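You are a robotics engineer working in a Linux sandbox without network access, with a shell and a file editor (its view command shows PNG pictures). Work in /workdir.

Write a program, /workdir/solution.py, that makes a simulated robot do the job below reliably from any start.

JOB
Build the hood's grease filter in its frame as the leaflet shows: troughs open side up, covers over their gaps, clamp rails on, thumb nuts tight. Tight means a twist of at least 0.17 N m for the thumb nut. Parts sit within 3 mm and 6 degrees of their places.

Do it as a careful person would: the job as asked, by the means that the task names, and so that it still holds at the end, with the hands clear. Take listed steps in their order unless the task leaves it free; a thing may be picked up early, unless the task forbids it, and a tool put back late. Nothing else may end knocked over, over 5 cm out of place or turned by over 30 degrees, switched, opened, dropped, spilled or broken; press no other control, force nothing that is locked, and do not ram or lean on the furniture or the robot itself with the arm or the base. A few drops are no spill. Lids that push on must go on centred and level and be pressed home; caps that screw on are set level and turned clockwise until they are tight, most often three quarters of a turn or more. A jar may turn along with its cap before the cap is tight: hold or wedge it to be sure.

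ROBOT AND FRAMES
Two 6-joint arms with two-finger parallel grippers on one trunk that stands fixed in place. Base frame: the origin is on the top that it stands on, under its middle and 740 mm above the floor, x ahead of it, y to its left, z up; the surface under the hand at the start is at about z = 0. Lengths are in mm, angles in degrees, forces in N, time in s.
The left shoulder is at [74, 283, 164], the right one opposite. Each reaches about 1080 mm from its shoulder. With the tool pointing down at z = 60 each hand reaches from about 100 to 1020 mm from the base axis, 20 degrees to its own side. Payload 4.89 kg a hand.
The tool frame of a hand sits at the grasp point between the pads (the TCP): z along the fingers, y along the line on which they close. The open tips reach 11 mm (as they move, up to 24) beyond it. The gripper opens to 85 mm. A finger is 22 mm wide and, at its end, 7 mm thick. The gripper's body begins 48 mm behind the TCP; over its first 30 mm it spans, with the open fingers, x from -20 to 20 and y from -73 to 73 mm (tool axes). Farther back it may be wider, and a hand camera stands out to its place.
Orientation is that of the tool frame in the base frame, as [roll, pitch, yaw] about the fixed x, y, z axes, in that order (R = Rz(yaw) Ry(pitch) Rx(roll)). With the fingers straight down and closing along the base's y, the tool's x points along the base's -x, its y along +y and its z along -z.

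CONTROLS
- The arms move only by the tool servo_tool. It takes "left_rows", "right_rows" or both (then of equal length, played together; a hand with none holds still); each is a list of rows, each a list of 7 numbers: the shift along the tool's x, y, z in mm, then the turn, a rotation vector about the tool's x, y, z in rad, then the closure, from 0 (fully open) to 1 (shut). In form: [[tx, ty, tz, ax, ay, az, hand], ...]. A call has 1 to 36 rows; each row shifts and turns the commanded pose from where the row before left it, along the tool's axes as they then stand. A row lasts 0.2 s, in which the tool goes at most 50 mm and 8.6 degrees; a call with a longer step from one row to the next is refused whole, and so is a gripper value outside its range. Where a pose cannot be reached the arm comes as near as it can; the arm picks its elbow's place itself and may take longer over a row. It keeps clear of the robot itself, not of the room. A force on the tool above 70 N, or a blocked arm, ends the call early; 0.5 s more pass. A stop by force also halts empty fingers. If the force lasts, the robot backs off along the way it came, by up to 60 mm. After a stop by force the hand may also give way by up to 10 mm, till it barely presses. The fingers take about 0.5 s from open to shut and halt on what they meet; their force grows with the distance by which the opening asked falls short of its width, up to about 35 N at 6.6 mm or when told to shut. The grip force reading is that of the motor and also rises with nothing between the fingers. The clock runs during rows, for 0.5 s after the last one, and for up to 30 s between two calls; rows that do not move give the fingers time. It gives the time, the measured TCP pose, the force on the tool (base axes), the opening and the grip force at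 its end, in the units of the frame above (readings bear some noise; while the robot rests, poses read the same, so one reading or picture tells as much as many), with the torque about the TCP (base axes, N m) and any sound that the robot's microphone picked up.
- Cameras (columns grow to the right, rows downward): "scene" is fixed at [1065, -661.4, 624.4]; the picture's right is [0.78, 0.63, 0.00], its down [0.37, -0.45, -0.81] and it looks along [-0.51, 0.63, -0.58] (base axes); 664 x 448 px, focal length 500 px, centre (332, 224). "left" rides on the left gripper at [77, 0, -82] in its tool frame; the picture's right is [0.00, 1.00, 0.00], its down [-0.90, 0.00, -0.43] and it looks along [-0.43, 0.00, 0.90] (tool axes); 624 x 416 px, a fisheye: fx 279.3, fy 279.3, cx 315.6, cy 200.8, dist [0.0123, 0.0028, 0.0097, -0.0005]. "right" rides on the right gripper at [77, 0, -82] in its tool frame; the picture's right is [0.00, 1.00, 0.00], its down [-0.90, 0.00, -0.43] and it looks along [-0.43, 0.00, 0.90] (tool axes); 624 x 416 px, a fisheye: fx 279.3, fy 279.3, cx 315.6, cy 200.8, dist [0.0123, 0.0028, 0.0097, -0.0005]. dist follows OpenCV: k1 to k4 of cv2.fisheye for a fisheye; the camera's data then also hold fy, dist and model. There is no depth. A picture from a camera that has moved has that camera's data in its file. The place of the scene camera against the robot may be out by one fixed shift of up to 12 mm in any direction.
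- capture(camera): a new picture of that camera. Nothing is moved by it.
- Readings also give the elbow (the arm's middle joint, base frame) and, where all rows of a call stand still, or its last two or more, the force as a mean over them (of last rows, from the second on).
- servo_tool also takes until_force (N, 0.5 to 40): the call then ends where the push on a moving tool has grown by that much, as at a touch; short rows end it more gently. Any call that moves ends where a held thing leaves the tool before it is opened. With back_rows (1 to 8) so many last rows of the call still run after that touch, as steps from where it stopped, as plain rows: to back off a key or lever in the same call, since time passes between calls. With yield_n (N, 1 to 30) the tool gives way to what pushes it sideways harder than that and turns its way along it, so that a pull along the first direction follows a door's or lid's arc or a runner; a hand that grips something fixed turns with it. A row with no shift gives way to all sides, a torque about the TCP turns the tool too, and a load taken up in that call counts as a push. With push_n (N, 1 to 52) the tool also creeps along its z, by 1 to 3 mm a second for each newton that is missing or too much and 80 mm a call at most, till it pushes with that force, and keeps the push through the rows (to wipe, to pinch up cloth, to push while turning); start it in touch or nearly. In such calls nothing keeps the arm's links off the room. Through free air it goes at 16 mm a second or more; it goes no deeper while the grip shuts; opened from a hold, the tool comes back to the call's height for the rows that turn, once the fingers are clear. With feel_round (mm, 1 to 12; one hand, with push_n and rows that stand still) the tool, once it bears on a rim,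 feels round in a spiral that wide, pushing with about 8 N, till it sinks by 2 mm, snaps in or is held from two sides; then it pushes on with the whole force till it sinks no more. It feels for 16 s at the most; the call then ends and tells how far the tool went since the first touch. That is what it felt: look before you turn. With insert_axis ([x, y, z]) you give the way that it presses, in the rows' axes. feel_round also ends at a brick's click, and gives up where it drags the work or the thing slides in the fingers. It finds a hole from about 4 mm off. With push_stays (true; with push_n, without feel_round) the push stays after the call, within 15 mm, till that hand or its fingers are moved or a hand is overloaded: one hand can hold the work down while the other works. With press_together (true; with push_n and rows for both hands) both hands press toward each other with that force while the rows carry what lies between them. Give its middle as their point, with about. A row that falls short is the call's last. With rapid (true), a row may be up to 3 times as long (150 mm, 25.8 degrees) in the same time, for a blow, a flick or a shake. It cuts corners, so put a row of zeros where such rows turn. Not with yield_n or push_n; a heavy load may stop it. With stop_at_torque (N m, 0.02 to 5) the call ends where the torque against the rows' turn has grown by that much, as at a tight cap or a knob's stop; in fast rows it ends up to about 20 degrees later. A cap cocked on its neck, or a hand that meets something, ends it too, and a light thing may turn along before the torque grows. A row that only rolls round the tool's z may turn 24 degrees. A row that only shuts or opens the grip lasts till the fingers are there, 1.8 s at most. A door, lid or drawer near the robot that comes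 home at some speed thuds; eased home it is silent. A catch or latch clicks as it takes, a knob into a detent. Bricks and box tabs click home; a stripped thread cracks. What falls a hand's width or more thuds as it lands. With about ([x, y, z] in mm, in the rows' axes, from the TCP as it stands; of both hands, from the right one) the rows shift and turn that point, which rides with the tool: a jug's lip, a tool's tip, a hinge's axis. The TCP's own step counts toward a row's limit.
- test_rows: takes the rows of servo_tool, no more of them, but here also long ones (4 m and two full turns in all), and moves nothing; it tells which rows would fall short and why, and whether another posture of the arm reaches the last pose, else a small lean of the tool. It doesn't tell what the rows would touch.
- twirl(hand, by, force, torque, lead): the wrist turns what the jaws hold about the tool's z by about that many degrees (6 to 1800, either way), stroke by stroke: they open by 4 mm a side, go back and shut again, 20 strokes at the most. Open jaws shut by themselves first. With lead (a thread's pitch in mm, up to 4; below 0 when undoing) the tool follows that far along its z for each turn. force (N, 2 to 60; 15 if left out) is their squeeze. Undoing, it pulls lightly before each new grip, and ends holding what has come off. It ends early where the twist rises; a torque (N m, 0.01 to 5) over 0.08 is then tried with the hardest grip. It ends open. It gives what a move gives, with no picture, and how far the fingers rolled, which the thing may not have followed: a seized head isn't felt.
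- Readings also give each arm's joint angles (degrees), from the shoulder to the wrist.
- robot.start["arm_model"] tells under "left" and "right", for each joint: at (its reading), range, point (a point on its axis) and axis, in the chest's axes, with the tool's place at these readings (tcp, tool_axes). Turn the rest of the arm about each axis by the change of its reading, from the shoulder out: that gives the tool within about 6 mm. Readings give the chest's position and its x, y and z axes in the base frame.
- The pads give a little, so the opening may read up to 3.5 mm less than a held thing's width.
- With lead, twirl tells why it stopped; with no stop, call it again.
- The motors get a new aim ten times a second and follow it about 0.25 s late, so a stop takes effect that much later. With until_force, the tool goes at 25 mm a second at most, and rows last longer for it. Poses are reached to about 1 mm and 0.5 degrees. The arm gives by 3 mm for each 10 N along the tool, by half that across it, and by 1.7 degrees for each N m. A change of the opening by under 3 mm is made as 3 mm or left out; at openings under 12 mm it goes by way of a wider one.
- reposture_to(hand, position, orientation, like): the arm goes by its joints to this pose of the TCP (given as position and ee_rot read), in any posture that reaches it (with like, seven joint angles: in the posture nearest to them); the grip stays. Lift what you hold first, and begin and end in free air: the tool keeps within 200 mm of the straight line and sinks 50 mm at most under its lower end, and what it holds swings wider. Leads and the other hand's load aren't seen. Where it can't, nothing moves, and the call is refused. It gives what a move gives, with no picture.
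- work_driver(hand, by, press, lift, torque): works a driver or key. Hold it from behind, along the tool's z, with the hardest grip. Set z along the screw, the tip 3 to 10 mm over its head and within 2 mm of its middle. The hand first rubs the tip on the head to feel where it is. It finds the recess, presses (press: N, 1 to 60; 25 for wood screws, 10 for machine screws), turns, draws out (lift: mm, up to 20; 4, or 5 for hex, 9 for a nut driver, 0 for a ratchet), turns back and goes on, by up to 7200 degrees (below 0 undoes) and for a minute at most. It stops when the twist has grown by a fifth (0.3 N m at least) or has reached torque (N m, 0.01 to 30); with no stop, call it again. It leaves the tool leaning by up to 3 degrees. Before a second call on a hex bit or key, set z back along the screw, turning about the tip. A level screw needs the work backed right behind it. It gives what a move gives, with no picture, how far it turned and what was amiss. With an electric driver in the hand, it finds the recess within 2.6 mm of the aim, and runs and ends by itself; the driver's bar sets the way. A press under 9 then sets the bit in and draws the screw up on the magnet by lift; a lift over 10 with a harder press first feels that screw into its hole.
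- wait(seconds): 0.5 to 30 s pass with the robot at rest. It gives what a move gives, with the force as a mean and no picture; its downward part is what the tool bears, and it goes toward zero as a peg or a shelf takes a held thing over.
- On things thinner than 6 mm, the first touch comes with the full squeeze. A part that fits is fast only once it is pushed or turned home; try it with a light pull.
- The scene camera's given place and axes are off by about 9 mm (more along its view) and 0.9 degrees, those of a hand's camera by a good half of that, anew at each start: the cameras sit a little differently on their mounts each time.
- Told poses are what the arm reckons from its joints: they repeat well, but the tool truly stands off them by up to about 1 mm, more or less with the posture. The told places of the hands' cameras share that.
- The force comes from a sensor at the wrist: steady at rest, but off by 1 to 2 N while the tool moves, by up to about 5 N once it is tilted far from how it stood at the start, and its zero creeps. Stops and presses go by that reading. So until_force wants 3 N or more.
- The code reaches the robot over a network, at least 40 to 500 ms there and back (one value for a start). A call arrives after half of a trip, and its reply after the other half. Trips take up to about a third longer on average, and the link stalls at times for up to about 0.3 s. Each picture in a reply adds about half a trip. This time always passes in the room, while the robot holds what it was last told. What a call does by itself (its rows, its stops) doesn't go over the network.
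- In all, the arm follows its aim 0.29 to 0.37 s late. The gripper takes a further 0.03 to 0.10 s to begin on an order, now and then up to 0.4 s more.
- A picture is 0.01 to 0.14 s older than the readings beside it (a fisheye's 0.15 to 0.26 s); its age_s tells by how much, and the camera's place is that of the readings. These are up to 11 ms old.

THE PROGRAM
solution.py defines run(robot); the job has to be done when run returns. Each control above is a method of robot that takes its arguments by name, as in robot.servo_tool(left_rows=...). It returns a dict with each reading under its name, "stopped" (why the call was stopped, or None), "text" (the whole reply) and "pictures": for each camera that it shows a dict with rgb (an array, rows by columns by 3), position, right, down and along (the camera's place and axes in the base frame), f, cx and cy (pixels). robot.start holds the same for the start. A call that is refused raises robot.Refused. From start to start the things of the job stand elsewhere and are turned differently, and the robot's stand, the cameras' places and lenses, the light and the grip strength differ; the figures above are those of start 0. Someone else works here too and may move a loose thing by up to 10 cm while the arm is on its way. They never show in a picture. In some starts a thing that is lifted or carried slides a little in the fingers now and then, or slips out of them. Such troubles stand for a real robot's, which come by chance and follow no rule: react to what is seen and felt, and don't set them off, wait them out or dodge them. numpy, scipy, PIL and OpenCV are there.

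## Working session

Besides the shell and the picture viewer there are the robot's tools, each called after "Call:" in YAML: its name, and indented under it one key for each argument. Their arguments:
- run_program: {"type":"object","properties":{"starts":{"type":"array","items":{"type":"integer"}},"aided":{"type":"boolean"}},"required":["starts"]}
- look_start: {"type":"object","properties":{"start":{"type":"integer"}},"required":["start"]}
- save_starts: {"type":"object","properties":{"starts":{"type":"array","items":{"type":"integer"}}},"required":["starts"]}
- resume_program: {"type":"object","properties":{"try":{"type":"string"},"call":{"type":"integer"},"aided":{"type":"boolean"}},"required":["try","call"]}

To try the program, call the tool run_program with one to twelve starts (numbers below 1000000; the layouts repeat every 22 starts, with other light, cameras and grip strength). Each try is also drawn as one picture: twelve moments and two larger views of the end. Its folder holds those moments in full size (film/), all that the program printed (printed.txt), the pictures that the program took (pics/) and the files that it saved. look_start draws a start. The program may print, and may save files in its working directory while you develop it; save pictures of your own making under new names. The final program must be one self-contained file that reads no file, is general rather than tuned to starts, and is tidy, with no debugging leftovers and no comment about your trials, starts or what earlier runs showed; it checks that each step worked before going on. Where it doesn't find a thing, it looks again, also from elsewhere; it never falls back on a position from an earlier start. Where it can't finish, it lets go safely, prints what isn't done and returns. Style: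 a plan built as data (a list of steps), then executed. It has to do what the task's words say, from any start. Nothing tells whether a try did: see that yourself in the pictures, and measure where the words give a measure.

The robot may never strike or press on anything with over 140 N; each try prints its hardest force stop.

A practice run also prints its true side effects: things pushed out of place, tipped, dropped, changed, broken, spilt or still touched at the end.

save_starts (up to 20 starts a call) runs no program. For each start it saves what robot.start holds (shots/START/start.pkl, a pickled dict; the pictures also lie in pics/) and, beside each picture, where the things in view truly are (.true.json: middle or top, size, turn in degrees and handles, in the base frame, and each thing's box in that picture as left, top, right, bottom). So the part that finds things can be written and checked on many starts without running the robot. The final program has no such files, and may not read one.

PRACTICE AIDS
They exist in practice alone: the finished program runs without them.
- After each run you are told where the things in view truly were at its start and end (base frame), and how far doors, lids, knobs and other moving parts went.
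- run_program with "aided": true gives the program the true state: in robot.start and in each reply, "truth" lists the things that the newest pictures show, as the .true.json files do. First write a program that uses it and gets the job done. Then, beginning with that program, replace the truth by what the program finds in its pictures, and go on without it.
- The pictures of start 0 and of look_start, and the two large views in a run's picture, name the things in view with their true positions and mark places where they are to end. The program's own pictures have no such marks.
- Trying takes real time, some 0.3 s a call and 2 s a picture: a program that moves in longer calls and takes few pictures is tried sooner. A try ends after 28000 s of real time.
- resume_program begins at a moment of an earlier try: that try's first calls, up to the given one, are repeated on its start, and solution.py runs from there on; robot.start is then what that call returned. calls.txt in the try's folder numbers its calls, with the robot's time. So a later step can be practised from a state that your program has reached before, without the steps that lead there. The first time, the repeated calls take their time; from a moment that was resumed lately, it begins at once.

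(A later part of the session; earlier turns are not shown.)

```bash
cd /workdir; sed -n 68,165p src/b_vision.py; cat src/c_arm.py
```

```text
        """Where a grid has other colours than in an earlier view, both as it lies and after the given move."""
        now, differs = self.sample(self.project(grid))
        gain, cell = np.median(self.image[::8, ::8] / (earlier.image[::8, ::8] + 1)), np.ones((3, 3))
        for points in (grid, apply(moved, grid)):
            then, clear = earlier.sample(earlier.project(points))
            low, high = cv2.erode(then * min(gain, 1), cell), cv2.dilate(then * max(gain, 1), cell)
            differs &= clear & (np.maximum(low - now, now - high).max(2) > 12)
        return differs

    def visible(self, shape, local, others):
        """The edge points and tangents in view of a shape at the pose local in the camera's frame."""
        eye = inv(local)[:3, 3]
        points, tangents = shape.edges(eye)
        keep = self.sample(self.pixels(apply(local, points)))[1]
        points, tangents = points[keep], tangents[keep]
        keep = ~shape.hides(points, eye)
        for other in others:
            inside = inv(other.pose) @ self.pose
            keep &= ~other.shape.hides(apply(inside @ local, points), inside[:3, 3])
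        return points[keep], tangents[keep]

    def match(self, points, tangents, local, reach):
        """Looks across each edge point for a change of colour: its pixel, the normal, the offset, if found."""
        pixels = self.pixels(apply(local, points))
        along = self.pixels(apply(local, points + 0.5 * tangents)) - pixels
        along /= norm(along, axis=1, keepdims=True) + 1e-9
        normal = along[:, ::-1] * [-1, 1]
        steps = np.arange(-reach - 1, reach + 1.01, 0.5)
        grid = (pixels[:, None, None] + normal[:, None, None] * steps[:, None, None]
                + along[:, None, None] * np.array([-1.2, 0, 1.2])[:, None])
        colours, clear = self.sample(grid)
        profile = colours.mean(2)
        slope = norm(profile[:, 2:] - profile[:, :-2], axis=2) * clear[:, 1:-1, 1]
        before, here, after = slope[:, :-2], slope[:, 1:-1], slope[:, 2:]
        steps = steps[2:-2]
        peaks = np.where((here >= before) & (here >= after) & (here > 7), np.sqrt(here), 0)
        rows, best = np.arange(len(points)), (peaks * np.exp(-(steps / reach) ** 2)).argmax(1)
        before, here, after = before[rows, best], here[rows, best], after[rows, best]
        offset = steps[best] + (0.25 * (before - after) / (before - 2 * here + after - 1e-6)).clip(-0.3, 0.3)
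        return pixels + normal * offset[:, None], normal, offset, peaks[rows, best] > 0


@dataclass
class Fit:
    """How well a model agrees with the pictures: the share of its lengthwise and its other edges that show."""
    change: np.ndarray
    lengthwise: float = 0.0
    crosswise: float = 0.0
    share: float = 0.0
    pose: np.ndarray = None

    def holds(self, least=0.45):
        return self.share > least and min(self.lengthwise, self.crosswise) > 0.6 * least


def register(shape, views, locals_of, spread, reaches, others=()):
    """Finds the parameters for which the shape's edges fall on those in the views.

    locals_of gives the shape's pose in each camera's frame for some parameters; spread is how far
    each parameter is expected to be from zero, and reaches how far to look in each round, in pixels.
    """
    spread = np.asarray(spread, float)
    change = np.zeros(len(spread))
    for index, reach in enumerate(reaches):
        if index in (0, 2):
            edges = [view.visible(shape, local, others) for view, local in zip(views, locals_of(change))]
        used = [i for i, (points, _) in enumerate(edges) if len(points) > 8]
        if not used:
            return Fit(change)
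        now = locals_of(change)
        matches = {i: views[i].match(*edges[i], now[i], reach) for i in used}
        found = np.concatenate([matches[i][3] for i in used])

        def misses(parameters):
            then = locals_of(parameters)
            return np.concatenate([((views[i].pixels(apply(then[i], edges[i][0])) - matches[i][0]) * matches[i][1]).sum(1)
                                   for i in used])

        miss = misses(change)
        slopes = np.array([misses(change + step) - miss for step in np.eye(len(change)) * 0.01]).T / 0.01
        # The points of one edge err together, so each view counts as only so many measurements.
        weight = found * min(1.0, 80 * len(used) / len(found))
        step = np.zeros(len(change))
        for scale in (reach, reach / 2, reach / 3, reach / 4):
            weighted = slopes.T * weight / (1 + ((miss + slopes @ step) / scale) ** 2)
            step = np.linalg.solve(weighted @ slopes + np.diag(spread ** -2), -weighted @ miss - change / spread ** 2)
        change = change + step
    hit = found & (abs(miss + slopes @ step) < 0.8)
    lengthwise = abs(np.concatenate([edges[i][1][:, 0] for i in used])) > 0.9
    return Fit(change, hit[lengthwise].sum() / max(lengthwise.sum(), 4),
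               hit[~lengthwise].sum() / max((~lengthwise).sum(), 8), hit.mean())


def refine(shape, pose, views, spread, reaches=(6, 4, 3, 2, 1.5), others=()):
    """Fits a shape near a pose; spread is given along and about the shape's own axes."""
    pivot = shift(*shape.middle)
    before = [inv(view.pose) @ pose @ pivot for view in views]



# ---------------------------------------------------------------- the arms

OUT_OF_REACH = -1000.0


class Trouble(Exception):
    """Something did not go as planned; the step is begun afresh. place is where a part was lost."""

    def __init__(self, text, place=None):
        super().__init__(text)
        self.place = place


@dataclass
class Load:
    """What a hand holds: its pose in the tool frame, and the tool's pose when it was taken."""
    shape: Shape
    pose: np.ndarray
    taken_at: np.ndarray
    width: float


class Arm:
    def __init__(self, robot, side, readings):
        self.robot, self.side, self.readings = robot, side, readings
        self.sign = 1 if side == "left" else -1
        # The shoulder turns inwards only so far: another bench stands close behind the left one.
        self.inward = 39.3 if side == "left" else 56.0
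        self.closure = 0.0
        self.mount = None
        self.load = None
        self.leaflet = None
        model, chest = robot.start["arm_model"][side], np.array(robot.start["chest position"], float)
        self.moving = [low < high for low, high in model["range"]]
        self.limits, self.zero, pivots, axes = (np.array(model[key], float)[self.moving]
                                                for key in ("range", "at", "point", "axis"))
        self.pivots, self.axes = pivots + chest, axes / norm(axes, axis=1, keepdims=True)
        self.tool = shift(*(model["tcp"] + chest))
        self.tool[:3, :3] = Rotation.from_matrix(np.array(model["tool_axes"]).T).as_matrix()

    # readings

    def reading(self, name):
        return np.array(self.readings[f"{self.side}_{name}"], float)

    @property
    def pose(self):
        roll, pitch, yaw = self.reading("ee_rot")
        return shift(*self.reading("position")) @ turn(z=yaw) @ turn(y=pitch) @ turn(x=roll)

    @property
    def angles(self):
        return self.reading("joint angles")[self.moving]

    @property
    def rolled(self):
        """How far the wrist stands clockwise of the middle of its range."""
        return -self.sign * self.angles[-1]

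    @property
    def width(self):
        return float(self.reading("width"))

    @property
    def twist(self):
        return self.reading("wrist_torque")[2]

    @property
    def held(self):
        return Thing(self.load.shape, self.pose @ self.load.pose)

    def look(self):
        picture = self.robot.capture(camera=self.side)["pictures"][self.side]
        return View(picture, np.eye(4) if self.mount is None else self.mount, self.pose, self.width)

    # where the links would be

    def links(self, angles):
        """The joints' pivots and axes, and the tool's pose, at these angles."""
        pose, pivots, axes = np.eye(4), [], []
        for pivot, axis, angle in zip(self.pivots, self.axes, angles - self.zero):
            pivots.append(apply(pose, pivot))
            axes.append(pose[:3, :3] @ axis)
            pose = pose @ shift(*pivot) @ turn(*axis * angle) @ shift(*-pivot)
        return np.array(pivots), np.array(axes), pose @ self.tool

    def angles_for(self, tool, angles=None):
        """The joint angles for a tool pose in the present posture, or None if it is out of reach."""
        angles = (self.angles if angles is None else angles).copy()
        for _ in range(40):
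            pivots, axes, now = self.links(angles)
            error = np.r_[tool[:3, 3] - now[:3, 3], 300 * np.radians(rotation_vector(tool @ inv(now)))]
            if norm(error) < 1:
                angles[-1] = wrapped(angles[-1])
                within = (angles > self.limits[:, 0] + 3).all() and (angles < self.limits[:, 1] - 3).all()
                return angles if within and angles[0] < self.inward else None
            rates = np.vstack([np.cross(axes, now[:3, 3] - pivots).T, 300 * axes.T])
            step = np.degrees(rates.T @ np.linalg.solve(rates @ rates.T + 100 * np.eye(6), error))
            angles += step * min(1, 25 / abs(step[:-1]).max(initial=1), 60 / (abs(step[-1]) + 1))
        return None

    def rolled_back(self, tool, angle):
        """This pose, rolled so that the wrist stands that far anticlockwise of the middle of its range."""
        for roll in (0, 90):
            angles = self.angles_for(tool @ turn(z=roll))
            if angles is not None:
                return tool @ turn(z=roll + self.sign * angles[-1] - angle)
        raise Trouble(f"the {self.side} arm cannot reach {tool[:3, 3].round()}")

    def balls(self, angles):
        """Balls that fill the arm from the shoulder to the gripper's body and camera: middles and radii."""
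        (base, shoulder, elbow, wrist1, wrist2, wrist3), _, tool = self.links(angles)
        inward = (shoulder - base) / norm(shoulder - base)
        rods = [(shoulder - 100 * inward, shoulder + 20 * inward, 60), (shoulder, elbow + 131 * inward, 50),
                (elbow, wrist1, 38), (wrist1, wrist2, 44), (wrist2, wrist3, 44), (wrist3, apply(tool, [0, 0, -110]), 42),
                (*apply(tool, [[0, -50, -60], [0, 50, -60]]), 23), (*apply(tool, [[77, 0, -82], [40, 0, -130]]), 22)]
        return (np.vstack([np.linspace(a, b, 20) for a, b, _ in rods]), np.repeat([rod[2] for rod in rods], 20))

    def leaflet_room(self, angles):
        if self.leaflet is None:
            return np.inf
        middles, radii = self.balls(angles)
        local = apply(inv(self.leaflet @ turn(x=60)), middles)
        return (norm(local - local.clip([-210, 0, 0], [210, 306, 0]), axis=1) - radii).min()

    def ease(self, tool):
        """How well the arm can stand at this pose: its room to the leaflet and the bench, less its joints' strain."""
        angles = self.angles_for(tool)
        if angles is None or angles[0] > self.inward - 1 or self.sign * tool[1, 3] < -280:
            return OUT_OF_REACH
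        middles, radii = self.balls(angles)
        bench = (middles[:, 2] - radii).min() - BOARD
        return (min(self.leaflet_room(angles), 25) + 3 * min(bench - 20, 0) - max(abs(angles[-1]) - 160, 0)
                - 3 * max(angles[0] - self.inward + 5, 0) - 2 * max(abs(angles[2]) - 146, 0)
                - 0.02 * abs(angles[-1] - self.angles[-1]))

    def presses_leaflet(self, tool):
        angles = self.angles_for(tool)
        return angles is not None and self.leaflet_room(angles) < -6

    def reaches(self, tools):
        return any(self.ease(tool) > OUT_OF_REACH for tool in tools)

    # moving

    def servo(self, rows, **options):
        """Plays the rows; returns why they were stopped, or None."""
        for first in range(0, len(rows), 36):
            batch = [[float(value) for value in row] for row in rows[first:first + 36]]
            self.readings.update(self.robot.servo_tool(**{f"{self.side}_rows": batch}, **options))
            if self.load and self.width < self.load.width - 4:
                name, self.load = self.load.shape.name, None
                raise Trouble(f"the {name} has left the {self.side} hand", self.reading("position"))
            if self.readings["stopped"]:
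                return self.readings["stopped"]
        return None

    def still(self):
        return [0, 0, 0, 0, 0, 0, self.closure]

    def rows_through(self, goals, stride):
        """Straight ways from pose to pose that keep the wrist in its range, slow where the leaflet is near."""
        rows, start, angles = [], self.pose, self.angles
        for goal in goals:
            reached = self.angles_for(goal, angles)
            if reached is None:
                raise Trouble(f"the {self.side} arm cannot reach {goal[:3, 3].round()}")
            (yaw, swing), (goal_yaw, goal_swing) = yaw_and_swing(start), yaw_and_swing(goal)
            rough = self.sign * ((reached - angles)[-1] - (reached - angles)[0])
            spin = rough + wrapped(goal_yaw - yaw - rough)

            def between(share):
                return tool_at(start[:3, 3] + share * (goal - start)[:3, 3], yaw + share * spin,
                               swing + share * (goal_swing - swing))

            count = int(max(gap(start, goal) / stride, (abs(spin) + norm(goal_swing - swing)) / 8.3)) + 1
            last = start
            for index in range(count):
                found = self.angles_for(between((index + 1) / count), angles)
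                angles = angles if found is None else found
                parts = int(gap(start, goal) / count / 16) + 1 if self.leaflet_room(angles) < 5 else 1
                for part in range(parts):
                    pose = between((index + (part + 1) / parts) / count)
                    step, last = inv(last) @ pose, pose
                    rows.append([*step[:3, 3], *np.radians(rotation_vector(step)), self.closure])
            start, angles = goal, reached
        return rows

    def move(self, *goals, opening=None, stride=45.0):
        """Goes through free air by way of these poses, and comes to rest at the last."""
        if opening is not None:
            self.closure = 1 - opening / 85.2
        stopped = self.servo(self.rows_through(goals, stride) + [self.still()] * (2 if stride > 25 else 1))
        if not stopped and gap(self.pose, goals[-1]) > 5:
            stopped = self.servo(self.rows_through(goals[-1:], stride) + [self.still()])
        if stopped or gap(self.pose, goals[-1]) > 5:
            raise Trouble(f"the {self.side} arm fell short of {goals[-1][:3, 3].round()}: {stopped}")

    def rise(self, by):
        """Goes gently straight up, as far as the arm gets."""
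        count = int(by / 17) + 1
        if self.servo([[*self.pose[2, :3] * by / count, 0, 0, 0, self.closure]] * count + [self.still()]):
            raise Trouble(f"the {self.side} arm was stopped on its way up")

    def travel(self, goal, height=115.0, opening=None):
        """Goes up to the height, across, and down to the goal."""
        def raised(pose):
            return shift(z=max(0, height - pose[2, 3])) @ pose

        if opening is not None and self.pose[2, 3] < height - 10:
            self.rise(height - self.pose[2, 3])
        up = [raised(self.pose)] if self.pose[2, 3] < height - 3 else []
        down = [raised(goal)] if goal[2, 3] < height - 3 else []
        self.move(*up, *down, goal, opening=opening)

    def align(self, goal, within=0.5):
        for _ in range(3):
            if gap(self.pose, goal) < within and norm(rotation_vector(inv(self.pose) @ goal)) < 0.3:
                return
            self.move(goal, stride=20)

    def feel_towards(self, goal, force=5.0):
        """Goes slowly to the goal or to a touch on the way; returns how far short it is."""
        self.servo(self.rows_through([goal], 3.5), until_force=force)
        return gap(self.pose, goal)

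    def set_opening(self, opening):
        self.closure = 1 - opening / 85.2
        self.servo([self.still()])

    def let_go(self, opening):
        self.load = None
        self.set_opening(opening)

    def roll(self, angle, rate, lead=0.0, **options):
        """Rolls the tool about its own z; returns the angle that it turned, and whether it was stopped."""
        count = int(abs(angle) / rate) + 1
        before = self.rolled
        stopped = self.servo([[0, 0, lead * angle / 360 / count, 0, 0, np.radians(angle / count), self.closure]] * count,
                             **options)
        return self.rolled - before, bool(stopped)
```

```bash
cd /workdir; sed -n 1,360p src/d_job.py
```

```text
# ---------------------------------------------------------------- the job

@dataclass(frozen=True, eq=False)
class Kind:
    """How one kind of part is handled; the heights are those of its underside."""
    shape: Shape
    side: str  # the arm on whose side it is laid out
    seats: list  # its places in the frame
    grip: np.ndarray  # the tool's pose on it
    openings: tuple  # of the fingers on their way down to it, widest first
    squeeze: float  # the opening asked to hold it
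    width: float  # the opening read when it is held
    release: float  # the opening that frees it in the frame
    carry: float  # its height on the way
    aside: tuple  # how far from its seat it is held for a free look at both
    hover: float  # its height for the last look
    play: tuple  # how far it may have slid in the fingers, along and about its axes
    proud: float  # how far above its seat it may be felt to stop when it lies in it
    peer: float = 0.0  # how far the tool leans to see both of its ends in the frame
    slack: float = 2.5  # by how much the opening read may differ from width


def grip_at(along, height):
    return shift(along, 0, height) @ turn(x=180)


TROUGHS = Kind(TROUGH, "right", [shift(0, y, 3) for y in (-90, -30, 30, 90)], grip_at(10, 25.5), (52, 46), squeeze=31,
               width=39.9, release=47, carry=65, aside=(60, 0), hover=36, play=(4, .8, 1.5, 1.5, 3, .4), proud=4, peer=25)
COVERS = Kind(COVER, "left", [shift(0, y, 14) for y in (-60, 0, 60)], grip_at(24, 27), (52, 46), squeeze=31,
              width=39.9, release=47, carry=65, aside=(60, 0), hover=36, play=(4, .8, .05, .02, 3, .4), proud=5)
RAILS = Kind(RAIL, "left", [shift(x, 0, 32) @ turn(z=90) for x in (121, -121)], grip_at(8, 44.5), (30,), squeeze=0,
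             width=12, release=20, carry=82, aside=(0, 40), hover=52, play=(4, 1, 2, 1, 3, 1), proud=4)
NUTS = Kind(NUT, "right", [shift(x, y, 35) for x, y in STUDS], grip_at(0, 26.5), (36, 32), squeeze=15,
            width=24, release=33, carry=82, aside=(-35, 0), hover=70, play=(2, .3, 1, .02, 5, .02), proud=2.5)
LYING_NUTS = replace(NUTS, squeeze=6, width=20, slack=6.6)  # held across the wheel, or else by both faces

APPROACH = 19.0  # the way from the last look at a part down to the grip
ON_STUD = 41.5  # the height of a nut that has dropped onto the start of its thread
THREAD = 6 * 360  # how far it turns from there down to the rail
STROKE = 150.0  # how far the wrist rolls to either side when it turns a nut
TIGHT = 0.26  # N m
RETRIES = [(0, 0), (0, 0), (1, 0), (-1, 0), (0, 1), (0, -1), (0, 0)]  # shifts for a part that is caught
FLAT = (4, 4, 0.5, 0.02, 0.02, 1.5)  # the spread of a fit that only slides and turns on the bench
NEAR = 130.0  # how far from the hand a lost part may come to lie


def lookouts(arm):
    """Poses for a look over the frame and its front, and over the middle, far and near parts of the arm's side."""
    y = 300 * arm.sign
    return {"frame": tool_at((470, 40, 345)), "front": tool_at((600, 0, 280)) @ turn(y=-10),
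            "side": tool_at((510, y, 300)), "far": tool_at((560, y, 300)) @ turn(y=-15),
            "near": tool_at((450, y, 300)) @ turn(y=15), "outer": tool_at((480, 1.6 * y, 300))}


def rests(pose, heights):
    return tilt(pose) < 2.5 and any(abs(z - pose[2, 3]) < 4 for z in heights)


def resting(pose, heights):
    """A pose that is all but level and at one of these heights is taken to be just that."""
    return shift(z=min(heights, key=lambda z: abs(z - pose[2, 3]))) @ on_bench(pose) if rests(pose, heights) else pose


class Job:
    def __init__(self, robot):
        self.robot = robot
        readings = dict(robot.start)
        self.arms = {side: Arm(robot, side, readings) for side in ("right", "left")}
        self.frame = None  # with all that has been built into it
        self.free = {kind: list(kind.seats) for kind in (TROUGHS, COVERS, RAILS, NUTS)}
        self.built = []  # the parts in their seats, in the frame's own axes
        self.loose = []  # the parts that have been seen lying about
        self.failures = []  # the places where a part has been tried in vain
        self.vain_grips = []  # the tool's poses in grips that came to nothing
        self.target = None  # where the part in work was first seen
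        self.handled = None  # that part as it was last touched
        self.stray = None  # where a failed attempt has left a part
        self.before = None  # a view of the frame, and its pose, from before the work on this part
        self.leaflet = None

    # the arms' turns

    def park(self, arm):
        pose = tool_at((280, 280 * arm.sign, 600))
        if gap(arm.pose, pose) > 10:
            arm.travel(pose)

    def use(self, side):
        for arm in self.arms.values():
            if arm.side != side:
                self.park(arm)
        return self.arms[side]

    def handiest(self, tools, side):
        """Uses the arm of the given side, unless only the other reaches one of these poses."""
        return self.use(max(self.arms, key=lambda each: (self.arms[each].reaches(tools), each == side)))

    def look_from(self, arm, pose):
        arm.travel(pose, opening=85)
        return arm.look()

    # the frame

    def search_frame(self, arm, first):
        shape, places = self.frame.shape if self.frame else FRAME, lookouts(arm)
        for name in dict.fromkeys((first, "frame", "front", "side")):
            view = self.look_from(arm, places[name])
            pose = find_frame(shape, view, (480, 40), 200)
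            if pose is not None:
                if self.frame and pose[:3, 0] @ self.frame.pose[:3, 0] < 0:
                    pose = pose @ turn(z=180)
                self.frame = Thing(shape, pose)
                return view
        raise Trouble("the frame is not to be seen")

    def survey(self, side):
        """Finds the frame, and learns from it how the hand's camera truly sits."""
        arm = self.use(side)
        views = [self.search_frame(arm, "side")]
        x, y = np.maximum(self.frame.pose[:2, 3], (450, 10))
        for place, yaw in (((x, y - 17 * arm.sign, 220), 90), ((x - 40, y, 300), 180)):
            views.append(self.look_from(arm, tool_at(place, -arm.sign * yaw)))
        found = calibrate(views, self.frame.shape, self.frame.pose)
        if found is None:
            raise Trouble("the views of the frame do not agree")
        arm.mount, self.frame.pose = found
        note("survey", self.frame.pose, arm.mount)

    def locate_leaflet(self, side):
        """Finds the leaflet, which stands in the upper arms' way."""
        arm = self.use(side)
        for y, z in ((150, 520), (130, 600), (220, 560)):
            pose = find_leaflet(self.look_from(arm, tool_at((350, y * arm.sign, z), -170 * arm.sign) @ turn(y=-10)))
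            note("leaflet", pose)
            if pose is not None:
                self.leaflet = Thing(LEAFLET, pose)
                for each in self.arms.values():
                    each.leaflet = pose
                return

    def refit_frame(self, views, others=()):
        shape = self.frame.shape
        near = likeliest(shape, around(self.frame.pose, span(8, 2), span(8, 2), yaws=span(2, 1)), views, 2, others)
        fit = best_fit(refine(shape, pose, views, FLAT, (4, 3, 2, 1.5), others) for pose in near)
        note("frame", fit, inv(self.frame.pose) @ fit.pose)
        if not fit.holds(0.4):
            raise Trouble("the frame is not where it was")
        self.frame.pose = fit.pose

    def seat_under(self, kind, pose, within):
        """The free seat, if any, whose middle is this near to the pose, seen from above."""
        local = inv(self.frame.pose) @ pose
        return next((seat for seat in self.free[kind] if norm((local - seat)[:2, 3]) < within), None)

    def build_in(self, kind, seat, pose):
        self.free[kind] = [other for other in self.free[kind] if other is not seat]
        self.built.append(Thing(kind.shape, pose))
        self.frame = Thing(self.frame.shape.holding(kind.shape, pose), self.frame.pose)
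        self.before = None

    # finding the loose parts

    def fallen_bars(self, shape, view):
        """The bar on or by the frame, if any, that was not there in the view from before the work on it."""
        if self.before is None or gap(view.pose, self.before[0].pose) > 10:
            return []
        if self.leaflet:
            view.blank(np.vstack([apply(self.leaflet.pose @ shift(y=y), LEAFLET.corners) for y in (0, -45)]))
        earlier, frame = self.before
        bar = find_fallen_bar(shape, view, self.frame.pose[:2, 3], earlier, frame @ inv(self.frame.pose))
        if bar is None:
            return []
        return [bar if overlap(bar, self.frame) else Thing(shape, bar.pose, 0.6)]

    def scan(self, kind, view):
        """Notes the loose parts that this view shows."""
        centre = np.r_[np.clip(view.pose[0, 3] + 60, 420, 520), view.pose[1, 3]]
        if kind is NUTS:
            for part in self.built:
                if part.shape is NUT:
                    view.blank(apply(self.frame.pose, part.middle + 1.6 * (part.corners - part.middle)))
            found = find_nuts(view, centre, 360)
        else:
            found = [bar for shape in ([COVER, RAIL] if kind is COVERS else [kind.shape])
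                     for z in ((BOARD,) if self.stray is None else (BOARD, 30))
                     for bar in find_bars(shape, view, centre, 240, z) if not overlap(bar, self.frame)]
            found += self.fallen_bars(kind.shape, view)
        kept = []
        for thing in sorted(found, key=lambda thing: -thing.sure):
            on_leaflet = self.leaflet and self.leaflet.hides(thing, view)
            if 100 < thing.middle[0] < 740 and not on_leaflet and not any(
                    overlap(thing, other) and abs(thing.pose[:3, 0] @ other.pose[:3, 0]) > 0.95 for other in kept):
                kept.append(thing)
        self.loose = kept + [thing for thing in self.loose if not any(overlap(thing, new) for new in kept)]
        note("scan", *kept)

    def near_stray(self, thing):
        return self.stray is not None and norm((thing.middle - self.stray)[:2]) < NEAR

    def failures_at(self, thing):
        return sum(norm((thing.middle - place)[:2]) < 25 for place in self.failures)

    def promise(self, thing):
        return thing.sure + 0.25 * self.near_stray(thing) - 0.25 * self.failures_at(thing)

    def seek(self, kind):
        """The next part of this kind: what lies on the frame or on other parts goes first."""
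        def known(least):
            return [thing for thing in self.loose if thing.shape is kind.shape and self.promise(thing) > least]

        other = "left" if kind.side == "right" else "right"
        tour = ([(kind.side, name) for name in ("front", "far", "near", "outer", "frame")]
                + [(other, "far"), (other, "near")] if kind is NUTS
                else [(kind.side, name) for name in ("side", "far", "near", "outer", "frame")])
        for side, name in tour:
            if known(0.7):
                break
            arm = self.use(side)
            self.scan(kind, self.look_from(arm, lookouts(arm)[name]))
        candidates = known(0.7) or known(-np.inf)
        if not candidates:
            raise Trouble(f"no {kind.shape.name} is to be seen")
        thing = max(candidates, key=lambda thing: overlap(thing, self.frame) + (
            0.001 * thing.middle[1] if kind is NUTS else self.promise(thing) + 0.1 * (thing.middle[2] > 30)))
        self.loose.remove(thing)
        self.target = thing.middle
        return thing

    def touch(self, thing):
        """Notes where the part in work is; it is no stray any more."""
        self.handled = Thing(thing.shape, thing.pose)
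        if self.near_stray(thing):
            self.stray = None

    def look_again(self, kind):
        """Looks for a part that has gone astray, and for the frame."""
        if self.stray is not None:
            above = tool_at((max(self.stray[0], 430), self.stray[1], 260))
            self.scan(kind, self.look_from(self.handiest([above], kind.side), above))
        self.scan(kind, self.search_frame(self.use(kind.side), "frame"))

    # taking a part and setting it down

    def room(self, tool, opening):
        """How far the hand at this pose is from the frame, the leaflet and the loose parts."""
        points = apply(tool, np.vstack([halfway(corners) for corners in hand_boxes(opening) + [CAMERA]]))
        return min(thing.distance(points).min() for thing in self.loose + [self.frame, self.leaflet] if thing)

    def take(self, arm, kind, thing, grip, opening):
        """Grips the part with the tool at the pose grip on it, and lifts it."""
        back = shift(z=-APPROACH)
        above = thing.pose @ grip @ back
        self.vain_grips.append(thing.pose @ grip)
        if self.room(above, opening) < 2:
            arm.travel(shift(z=40) @ above, opening=opening)
            if arm.feel_towards(above) > 3:
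                raise Trouble(f"there is no room for the hand at the {kind.shape.name}")
            arm.move(above)
        else:
            arm.travel(above, opening=opening)
        view = arm.look()
        fit = refine(kind.shape, thing.pose, [view], (2, 2, 0.05, 0.02, 0.02, 0.02 if kind.shape is NUT else 1),
                     (6, 4, 3, 2), self.loose + [self.frame])
        note("pre", fit, inv(thing.pose) @ fit.pose)
        if fit.holds(0.3) and gap(fit.pose, thing.pose) < 5:
            thing.pose = fit.pose
        elif not self.frame.hides(thing, view):
            raise Trouble(f"the {kind.shape.name} is not where it was")
        self.touch(thing)
        arm.align(thing.pose @ grip @ back)
        short = arm.feel_towards(thing.pose @ grip)
        if short > 8:
            raise Trouble(f"the fingers met something on their way down to the {kind.shape.name}")
        if short > 1.5:
            arm.move(arm.pose @ shift(z=-1))
        arm.set_opening(kind.squeeze)
        note("grip", short, arm.width)
        if abs(arm.width - kind.width) > kind.slack:
            arm.let_go(opening)
            raise Trouble(f"the {kind.shape.name} is not well in the fingers")
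        slid = (inv(thing.pose @ grip) @ arm.pose)[:3, 3] * [1, 0, 1]
        arm.load = Load(kind.shape, inv(grip @ shift(*slid)), arm.pose, arm.width)
        self.vain_grips.pop()
        arm.rise(25)

    def set_down(self, arm, tool, opening):
        """Lowers what the hand holds at this pose till it is borne, and lets go."""
        arm.travel(shift(z=20) @ tool, height=125 if arm.load.shape is NUT else 170)
        arm.feel_towards(shift(z=-10) @ tool, force=4)
        arm.move(shift(z=0.7) @ arm.pose)
        arm.let_go(opening)
        arm.rise(40)

    def refit_load(self, arm, kind, view):
        """Sees how the part lies in the fingers."""
        def fit(starts, count):
            return best_fit(refine(kind.shape, pose, [view], kind.play)
                            for pose in [held] + list(likeliest(kind.shape, starts, [view], count)))

        held = arm.held.pose
        best = fit(around(held, span(2, 1), span(3, 0.75)), 1) if kind.shape is not NUT else fit([held], 0)
        if not best.holds(0.5):
            wide = fit([held @ shift(x, y, z) @ turn(y=pitch) for pitch in span(15, 1.5)
                        for x in span(16, 2) for y in span(1.5, 1.5) for z in span(6, 3)], 3)
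            best = wide if wide.share > best.share + 0.08 or not best.holds(0.35) else best
        note("held", best, inv(held) @ best.pose)
        if not best.holds(0.35):
            raise Trouble(f"the {kind.shape.name} has turned in the fingers")
        arm.load.pose = inv(arm.pose) @ best.pose

    def set_in(self, arm, kind, seat, rest):
        """Brings the held part over its seat and lowers it till it is borne at the height rest."""
        def tool(height, x=0.0, y=0.0):
            return self.frame.pose @ seat @ shift(x, y, height - seat[2, 3]) @ inv(arm.load.pose)

        def look(at_load):
            view = arm.look()
            if at_load:
                self.refit_load(arm, kind, view)
            view.blank(arm.held.corners)
            return view

        # Down in the frame the ends of a trough or cover are lost among the frame's own edges.
        sunk = rest < 32
        for trial, retry in enumerate(RETRIES):
            if sunk or not trial:
                site = tool(kind.carry, kind.aside[0] + 10 * (trial % 3), np.copysign(kind.aside[1], inv(seat)[1, 3]))
                arm.travel(site, height=site[2, 3] + 2 * tilt(arm.held.pose))
                views = [look(at_load=True)]
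                self.refit_frame(views)
            arm.move(tool(max(kind.hover, 56)), tool(kind.hover), stride=20)
            views = [look(at_load=False)] if sunk else [views[0], look(at_load=True)]
            self.refit_frame(views)
            if kind is NUTS:
                self.refit_stud(seat, views)
            arm.align(tool(kind.hover, *retry))
            if kind.hover > 53:
                arm.move(tool(52, *retry), stride=20)
            arm.feel_towards(tool(rest - 3, *retry))
            above = (inv(self.frame.pose) @ arm.held.pose)[2, 3] - rest
            note("set", above, arm.reading("wrist_force"), arm.reading("wrist_torque"))
            if above < kind.proud:
                self.frame.pose = shift(*(self.frame.pose @ seat)[:3, :2] @ retry) @ self.frame.pose
                self.handled = arm.held
                return
            arm.rise(12)
            if rest + above > (34.5 if sunk else 51.5):
                raise Trouble(f"something lies on the seat of the {kind.shape.name}")
        raise Trouble(f"the {kind.shape.name} does not go into its seat")

    # troughs, covers and rails

    def grip_on(self, arm, kind, bar):
        """Turns the bar's pose end for end if it is better gripped so; returns the opening for that."""
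        def merit(choice):
            tool = bar.pose @ turn(z=choice[0]) @ kind.grip
            return arm.ease(tool) + 4 * min(self.room(tool, choice[1]), 4) + 0.2 * choice[1]
```

```bash
cd /workdir; sed -n 360,692p src/d_job.py
```

```text
        angle, opening = max(((angle, opening) for angle in (0, 180) for opening in kind.openings), key=merit)
        bar.pose = bar.pose @ turn(z=angle)
        return opening

    def inspect_bar(self, kind, bar, side):
        """Sees from close by how a bar lies; returns the free seat that it lies in, if any."""
        in_frame, flat = overlap(bar, self.frame), levelled(bar.pose)
        heights = (kind.seats[0][2, 3], 32) if in_frame else (0, BOARD)
        along = [flat @ turn(z=angle) @ turn(y=-kind.peer * in_frame) @ shift(z=75) @ kind.grip for angle in (0, 180)]
        across = [flat @ turn(z=angle) @ grip_at(0, 125) for angle in (90, -90)]
        arm, views, others = self.handiest(along, side), [], self.loose + [self.frame]
        for tools in (along, across):
            arm.travel(max(tools, key=arm.ease), height=95 if in_frame else 115, opening=kind.openings[0])
            views.append(arm.look())
            if in_frame:
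                self.refit_frame(views, [bar])
            fit = fit_bar(kind.shape, bar.pose, views, others)
            note("bar", fit, fit.pose, inv(self.frame.pose) @ fit.pose)
            seat = self.seat_under(kind, fit.pose, 28)
            if seat is not None:
                down = fit_seated_bar(kind.shape, self.frame.pose @ seat, views, others)
                note("down", down, inv(self.frame.pose @ seat) @ down.pose)
                as_good = down.share > max(0.5, fit.share - 0.18) and down.lengthwise > fit.lengthwise - 0.25
                if as_good and colours_agree(kind.shape, down.pose, views[0]):
                    bar.pose = shift(z=seat[2, 3]) @ on_bench(down.pose)
                    return seat
            elif fit.holds(0.6) and rests(fit.pose, heights):
                break
            if not arm.reaches(across):
                break
        built = any(gap(self.frame.pose @ part.pose, fit.pose) < 14 for part in self.built)
        plain = fit.holds(0.5 if in_frame else 0.45) and colours_agree(kind.shape, fit.pose, views[0])
        if built or not plain or Thing(kind.shape, fit.pose).corners[:, 2].min() < -6:
            raise Trouble(f"no {kind.shape.name} lies where one was seen")
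        bar.pose = resting(fit.pose, heights)
        return None

    def route(self, kind, bar):
        """The arm that moves the bar next, the seat that it takes it to, and the seat that it is meant for.

        A seat that the arm on the bars' side cannot reach is filled first, by way of one that both reach.
        """
        def ease(side, pose):
            return max(self.arms[side].ease(pose @ turn(z=angle) @ kind.grip) for angle in (0, 180))

        def merit(choice):
            side, seat = choice
            worst = min(ease(side, bar.pose), ease(side, self.frame.pose @ seat))
            return (worst > (OUT_OF_REACH if side == kind.side else -10), seat is goal, side == kind.side, worst)

        beyond = [seat for seat in self.free[kind] if ease(kind.side, self.frame.pose @ seat) == OUT_OF_REACH]
        under = self.seat_under(kind, bar.pose, 25)
        goal = (beyond + ([] if under is None else [under]) + self.free[kind])[0]
        return *max(((side, seat) for side in self.arms for seat in self.free[kind]), key=merit), goal

    def lay_bar(self, kind):
        if self.before is None:
            arm = self.use(kind.side)
            self.before = self.look_from(arm, lookouts(arm)["frame"]), self.frame.pose
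        bar, side = self.seek(kind), kind.side
        for _ in range(5):
            lies_in = self.inspect_bar(kind, bar, side)
            side, seat, goal = self.route(kind, bar)
            if lies_in is goal:
                self.touch(bar)
                return self.build_in(kind, goal, inv(self.frame.pose) @ bar.pose)
            arm = self.use(side)
            opening = self.grip_on(arm, kind, bar)
            self.take(arm, kind, bar, kind.grip, opening)
            seat = max((seat @ turn(z=angle) for angle in (0, 180)), key=lambda seat: sum(
                arm.ease(self.frame.pose @ seat @ shift(x) @ kind.grip) for x in (0, kind.aside[0] + 20)))
            self.set_in(arm, kind, seat, seat[2, 3])
            bar.pose = self.frame.pose @ seat
            arm.let_go(kind.release)
            arm.rise(30)
        raise Trouble(f"the {kind.shape.name} does not stay in its seat")

    # thumb nuts

    def refit_stud(self, seat, views):
        """Shifts the frame so that this stud is just where it shows."""
        pose = self.frame.pose @ shift(*seat[:2, 3])
        fit = refine(STUD, pose, views, (1.5, 1.5, 0.05, 0.02, 0.02, 0.02), (4, 3, 2, 1.5))
        note("stud", fit, inv(pose) @ fit.pose)
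        if fit.share > 0.4 and gap(fit.pose, pose) < 2.5:
            self.frame.pose = shift(*(fit.pose - pose)[:2, 3]) @ self.frame.pose

    def stud_at(self, wheel):
        """The seat of the stud, if any, that a nut with its wheel at this place is on."""
        local = apply(inv(self.frame.pose), wheel)
        return next((seat for seat in NUTS.seats if norm((local - seat[:3, 3])[:2]) < 9 and local[2] > 28), None)

    def inspect_nut(self, arm, nut):
        """Looks at a nut from two sides to see where and which way up it lies; returns the views."""
        place = nut.middle
        lean = 18 * arm.presses_leaflet(tool_at((*place[:2], 50)))
        above = shift(max(place[0], 310), place[1]) @ turn(y=-lean)
        pairs = [[above @ tool_at((0, 0, 105 + lean / 2), yaw + step) for step in (0, side)]
                 for yaw in np.arange(0, 360, 40) + 15 * len(self.failures) for side in (80, -80)]
        views, spots = [], []
        for tool in max(pairs, key=lambda pair: 1.5 * arm.ease(pair[0]) + arm.ease(pair[1])):
            arm.travel(tool, height=105, opening=NUTS.openings[0])
            views.append(arm.look())
            seen = [spot.middle for spot in find_nuts(views[-1], place, 60, place[2])]
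            if not seen:
                raise Trouble("no thumb nut lies where one was seen")
            spots.append(min(seen, key=lambda spot: norm(spot - (spots[0] if spots else place))))
        wheel, off = meeting(views, spots)
        seat = self.stud_at(wheel)
        fit = fit_nut(views, wheel, [self.frame]) if seat is None else fit_screwed_nut(views, self.frame.pose @ seat)
        note("nut", wheel, off, fit, fit and fit.pose)
        if fit is None or off > 6:
            raise Trouble("no thumb nut lies where one was seen")
        nut.pose = resting(shift(*fit.pose[:3, 3]) if tilt(fit.pose) < 4 else fit.pose, (0, BOARD))
        return views

    def nut_grip(self, arm, nut, grips, view):
        """The best of these grips (the tool's pose on the nut, a bonus), and the opening for it."""
        def merit(choice):
            (grip, bonus), opening = choice
            tool = nut.pose @ grip
            tips = apply(tool, np.vstack([halfway(corners[corners[:, 2] > 0]) for corners in hand_boxes(opening)[:5:4]]))
            low = tips[tips[:, 2] < BOARD + 1] * [1, 1, 0] + [0, 0, BOARD]
            on_board = len(low) > 0 and green(view.sample(view.project(low))[0]).any()
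            # Nothing may be in the hand's way, and nothing but the nut between the closing fingers.
            blocked = any(self.room(tool @ shift(z=-back), width) < -0.3
                          for back, width in ((APPROACH, opening), (5, opening), (5, NUTS.width + 3)))
            tried = sum(gap(tool, old) < 20 and abs(tool[:3, 1] @ old[:3, 1]) > 0.97 for old in self.vain_grips)
            return (arm.ease(tool) + 4 * min(self.room(tool, opening), 5) + 0.5 * opening + bonus
                    - 15 * on_board - 80 * blocked - 30 * tried)

        (grip, _), opening = max(((grip, opening) for grip in grips for opening in NUTS.openings), key=merit)
        return grip, opening

    def bare_spot(self, arm):
        for name in ("side", "far", "near"):
            spot = free_board(self.look_from(arm, lookouts(arm)[name]), (500, 320 * arm.sign), 200)
            if spot is not None:
                return spot
        raise Trouble("there is no room to turn a thumb nut over")

    def turn_up(self, arm, nut, view, spot):
        """Takes a nut across its wheel with the tool leaning, tips it towards upright and sets it down on the spot.

        Where there is no room for that grip, it is taken any way that it can be and only brought into the open.
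        """
        wheel, lean, floor = apply(nut.pose, [0, 0, WHEEL]), tilt(nut.pose), nut.corners[:, 2].min()
        pitches = np.array([-1, -0.5, 0]) * min(30, 0.4 * lean) if lean > 20 else [25, 32, 40]
        grips = []
        for off in np.r_[span(12, 6), 30:331:15]:
            bonus = -1.5 * min(abs(off), 30) * (20 < lean < 165)
            for pitch in pitches:
                tool = tool_at(wheel, heading(nut.pose[:3, 2]) + 180 + off) @ turn(y=pitch)
                tool = tool @ shift(z=6 - fingertip(NUTS.width))
                lowest = apply(tool, hand_boxes(NUTS.width)[0])[:, 2].min()
                grips.append((inv(nut.pose) @ shift(z=max(0, floor + 1.2 - lowest)) @ tool, bonus - 0.4 * pitch))
        grip, opening = self.nut_grip(arm, nut, grips, view)
        self.take(arm, LYING_NUTS, nut, grip, opening)
        axis, wheel = arm.load.pose[:3, 2], apply(arm.load.pose, [0, 0, WHEEL])
        pitch = np.clip(90 + heading(axis[::2]), 0, 50)
        tool = max((tool_at(spot + [0, 0, 13], yaw) @ turn(y=pitch) @ shift(*-wheel) for yaw in range(0, 360, 30)),
                   key=arm.ease)
        self.set_down(arm, tool, 36)
        nut.pose = shift(*spot)
        self.touch(nut)

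    def make_ready(self, arm, nut):
        """Sees to it that the nut stands upright where the upright tool can take it; returns a view of it."""
        spot = None
        for _ in range(5):
            view = self.inspect_nut(arm, nut)[-1]
            tools = [nut.pose @ turn(z=yaw) @ NUTS.grip for yaw in (0, 90, 180, 270)]
            # Far out in front, the upright tool would lay the upper arm on the leaflet.
            too_far = (spot is None and not self.failures_at(nut) and not overlap(nut, self.frame)
                       and any(arm.presses_leaflet(tool) for tool in tools))
            if tilt(nut.pose) < 20 and arm.reaches(tools) and not too_far:
                return view
            spot = self.bare_spot(arm) if spot is None else spot
            self.turn_up(arm, nut, view, spot)
        raise Trouble("the thumb nut does not stay upright")

    def regrip(self, arm, seat, turned):
        """Takes the nut afresh, with the wrist rolled back for a full stroke; returns the twist read before that."""
        arm.set_opening(NUTS.release)
        arm.roll(-STROKE - arm.rolled, 23.5)
        place = self.frame.pose @ seat @ shift(z=max(0, ON_STUD - seat[2, 3] - turned / 360)) @ NUTS.grip
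        arm.align(tool_at(place[:3, 3], yaw_and_swing(arm.pose)[0]), within=0.8)
        unloaded = arm.twist
        arm.set_opening(NUTS.squeeze)
        if abs(arm.width - NUTS.width) > NUTS.slack:
            raise Trouble("the thumb nut is not on its stud")
        return unloaded

    def tighten(self, arm, seat, turned):
        """Runs the nut down in quick strokes, then tightens it by small steps till the twist is reached."""
        while turned < THREAD + 1100:
            rate = 23.5 if turned < THREAD - 400 else 12
            angle, stopped = arm.roll(STROKE - arm.rolled, rate, lead=1.0, stop_at_torque=0.15)
            turned += angle
            note("stroke", turned, stopped, arm.reading("wrist_force"), arm.reading("wrist_torque"), arm.width)
            unloaded = self.regrip(arm, seat, turned)
            for _ in range(15 if stopped else 0):
                turned += arm.roll(3.5, 4)[0]
                note("step", turned, arm.twist - unloaded)
                if abs(arm.twist - unloaded) > TIGHT:
                    arm.set_opening(NUTS.release)
                    return arm.rise(30)
        raise Trouble("the thumb nut does not come tight")

    def put_on_stud(self, arm, nut, view):
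        """Sets an upright nut on a free stud; returns that seat."""
        grip, opening = self.nut_grip(arm, nut, [(turn(z=yaw) @ NUTS.grip, 0) for yaw in range(0, 360, 10)], view)
        nut.pose = nut.pose @ grip @ inv(NUTS.grip)
        self.take(arm, NUTS, nut, NUTS.grip, opening)
        seat = max(self.free[NUTS], key=lambda seat: arm.sign * (self.frame.pose @ seat)[1, 3])
        start = arm.rolled_back(tool_at(apply(self.frame.pose @ seat, [0, 0, 35])), STROKE - 10)
        self.set_in(arm, NUTS, seat @ turn(z=heading((inv(self.frame.pose) @ start)[:3, 0])), ON_STUD)
        arm.load = None
        if tilt(arm.pose) < 178.5:
            self.regrip(arm, seat, 0.0)
        return seat

    def take_up(self, arm, nut, seat):
        """Grips a nut that is already on its stud; returns how far it has been turned."""
        if not any(seat is free for free in self.free[NUTS]):
            raise Trouble("the thumb nut that was seen is tight already")
        self.touch(nut)
        self.frame.pose = shift(*(nut.pose - self.frame.pose @ seat)[:2, 3]) @ self.frame.pose
        tool = arm.rolled_back(nut.pose @ NUTS.grip, STROKE)
        arm.travel(tool @ shift(z=-APPROACH), opening=NUTS.openings[0])
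        arm.feel_towards(tool)
        turned = 360 * np.clip(ON_STUD + 1 - nut.pose[2, 3], 0, 6)
        self.regrip(arm, seat, turned)
        return turned

    def screw_on(self, kind):
        nut = self.seek(kind)
        arm = self.handiest([tool_at((*nut.middle[:2], 40), yaw) for yaw in (0, 90, 180, 270)], kind.side)
        view = self.make_ready(arm, nut)
        seat = self.stud_at(nut.middle)
        if seat is None:
            seat, turned = self.put_on_stud(arm, nut, view), 0.0
        else:
            turned = self.take_up(arm, nut, seat)
        self.tighten(arm, seat, turned)
        nut.pose = self.frame.pose @ seat
        self.inspect_nut(arm, nut)
        off = inv(self.frame.pose @ seat) @ nut.pose
        note("final nut", off)
        if norm(off[:2, 3]) > 4 or abs(off[2, 3]) > 3.5:
            raise Trouble("the thumb nut is not down on its rail")
        self.build_in(kind, seat, seat)

    # carrying out the plan

    def free_hands(self):
        """Puts back what a hand holds, and lifts the hands off the work."""
        for arm in self.arms.values():
            if arm.load:
                if arm.pose[2, 3] < 100:
                    arm.rise(25)
                self.set_down(arm, arm.load.taken_at, arm.load.width + 8)
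            elif arm.pose[2, 3] < 100:
                if arm.reading("grip_force") > 10:
                    arm.set_opening(arm.width + 8)
                arm.rise(105 - arm.pose[2, 3])

    def take_stock(self, lost_at):
        """Notes where a failed attempt has left its part, and forgets where the others lay."""
        self.loose = []
        if self.target is not None:
            self.failures.append(self.target)
        if lost_at is not None:
            self.stray = lost_at
        elif self.handled:
            self.stray, self.loose = self.handled.middle, [self.handled]

    def attempt(self, step, tries=10):
        for trial in range(tries):
            self.target = self.handled = None
            try:
                if trial:
                    self.free_hands()
                    if step.subject in self.free:
                        self.look_again(step.subject)
                step.action(self, step.subject)
                note("DONE", step.name)
                return True
            except (Trouble, self.robot.Refused, ValueError) as trouble:  # ValueError: a fit without a solution
                print(f"{step.name}: {trouble}")
                note("TROUBLE", str(trouble))
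                self.take_stock(getattr(trouble, "place", None))
        return False

    def withdraw(self):
        for action in [self.free_hands] + [lambda arm=arm: self.park(arm) for arm in self.arms.values()]:
            try:
                action()
            except (Trouble, self.robot.Refused) as trouble:
                print(f"withdrawing: {trouble}")


@dataclass(frozen=True)
class Step:
    name: str
    action: object
    subject: object


def steps(action, kind):
    return [Step(f"{kind.shape.name} {number + 1}", action, kind) for number in range(len(kind.seats))]


PLAN = [
    Step("survey by the left hand", Job.survey, "left"),
    Step("look at the leaflet", Job.locate_leaflet, "left"),
    Step("survey by the right hand", Job.survey, "right"),
    *steps(Job.lay_bar, TROUGHS),
    *steps(Job.lay_bar, COVERS),
    *steps(Job.lay_bar, RAILS),
    Step("second look at the leaflet", Job.locate_leaflet, "right"),
    *steps(Job.screw_on, NUTS),
]


def run(robot):
    job = Job(robot)
    for index, step in enumerate(PLAN):
        if not job.attempt(step):
            print("Not done:", ", ".join(step.name for step in PLAN[index:]))
            break
    job.withdraw()
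```

```bash
cd /workdir; cat t73.py t74.py t75.py; cat runs/028_start4404/printed.txt; ls runs/028_start4404 runs/028_start4404/film; ls runs/028_start4404/pics | wc -l
```

```text
from t68 import *
def looks(run):
    out=[]
    for j in sorted(glob.glob(run+'/pics/*.json')):
        n,side=os.path.basename(j)[:-5].split('_')
        if side=='scene' or int(n)==0: continue
        d=json.load(open(j)); c=shift(*d['position']); c[:3,:3]=Rotation.from_matrix(np.array([d['right'],d['down'],d['along']]).T).as_matrix()
        out.append((int(n),side,c@inv(NOM),j))
    return out
if __name__=='__main__':
    run='runs/'+sys.argv[1]
    for n,side,tool,j in looks(run)[:int(sys.argv[2])]:
        y,sw=yaw_and_swing(tool); print(n,side,tool[:3,3].round(1),'yaw %.1f swing %s'%(y,sw.round(1)[:2]))
from t73 import *
import dev; dev.note=lambda *a:None
def setup(run):
    Ls=looks(run); M={}; F=None
    for side in ('left','right'):
        ls=[l for l in Ls if l[1]==side][:3]; vs=[View(pic(l[3]),np.eye(4),l[2],85) for l in ls]
        p=find_frame(FRAME,vs[0],(480,40),200); m=calibrate(vs,FRAME,p); M[side],F=m
    D={l[0]:l for l in Ls}
    def V(n,w=52):
        l=D[n]; v=View(pic(l[3]),M[l[1]],l[2],w); v.rgb=pic(l[3])['rgb']; return v
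    return V,F,M
def cols(shape,pose,view):
    colours, clear = view.sample(view.project(apply(pose, shape.steel)))
    r_,g,b=np.log(colours[clear]+8).T
    return 'grey %.2f r-g %.2f r-b %.2f handle %.0f plate %.0f'%(grey(colours[clear]).mean(),np.median(r_-g),np.median(r_-b),np.median(view.sample(view.project(apply(pose, HANDLE)))[0].max(1)),np.median(colours.max(1)))
fs=lambda f:'[%.2f %.2f %.2f]'%(f.lengthwise,f.crosswise,f.share)
if __name__=='__main__':
    V,F,M=setup('runs/028_start4409'); print(show(F)); fr=Thing(FRAME,F); ims=[]
    seat=min(TROUGHS.seats,key=lambda s:norm((F@s)[:2,3]-[575,11]))
    for ns in ((53,),(53,55),(63,),(63,65)):
        vs=[V(n) for n in ns]; f=fit_bar(TROUGH,F@seat,vs,[fr]); d=fit_seated_bar(TROUGH,F@seat,vs,[fr])
        print(ns,fs(f),show(f.pose),'down',fs(d),show(d.pose),cols(TROUGH,d.pose,vs[0]),colours_agree(TROUGH,d.pose,vs[0]))
        if ns[0]==53: ims.append(draw(vs[-1],[Thing(TROUGH,d.pose)],1,others=[fr]))
    for n in (172,188):
        v=V(n); f=fit_bar(TROUGH,shift(376,-310,8)@turn(z=87),[v]); print(n,fs(f),show(f.pose),cols(TROUGH,f.pose,v)); 
    ims+=[raw(V(53)),raw(V(172))]
    sheet(ims,2)
from t74 import *
from multiprocessing import Pool
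def one(run):
    try:
        V,F,M=setup(run)
    except Exception as e: return run,None
    Ls=looks(run); out={}
    pts=np.array([[x,y,32] for x in (-134,-128,-116,116,128,134) for y in np.r_[-80:81:10]])
    for side in ('left','right'):
        cs=[]
        for l in [l for l in Ls if l[1]==side][:3]:
            v=V(l[0],85); c,cl=v.sample(v.project(apply(F,pts))); cs.append(c[cl])
        out[side]=cs
    return run,(F,M,out)
if __name__=='__main__':
    cv2.setNumThreads(1)
    runs=sorted(glob.glob('runs/01[57]_*')+glob.glob('runs/02[178]_*'))
    R_=dict(Pool(4).map(one,runs)); pickle.dump(R_,open('setups.pkl','wb'))
    for run,x in R_.items():
        if x is None: print(run,'--'); continue
        t=run[5:]
        for side,cs in x[2].items():
            c=np.vstack(cs); ok=c.max(1)<245; l=np.log(c[ok]+8)
            t+=' | %s n%3d lum %3.0f rg %5.2f rb %5.2f'%(side[0],ok.sum(),np.median(c.mean(1)),np.median(l[:,0]-l[:,1]),np.median(l[:,0]-l[:,2]))
            t+=' ('+' '.join('%.2f'%np.median(np.log((c[:,0]+8)/(c[:,2]+8))) for c in cs)+')'
        print(t)
trough 1: the trough is not where it was
runs/028_start4404:
calls.txt
film
film.png
pics
printed.txt
solution.py

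runs/028_start4404/film:
00_0s.png
01_49s.png
02_89s.png
03_136s.png
04_196s.png
05_275s.png
06_420s.png
07_588s.png
08_766s.png
09_895s.png
10_1053s.png
11_1179s.png
222
```

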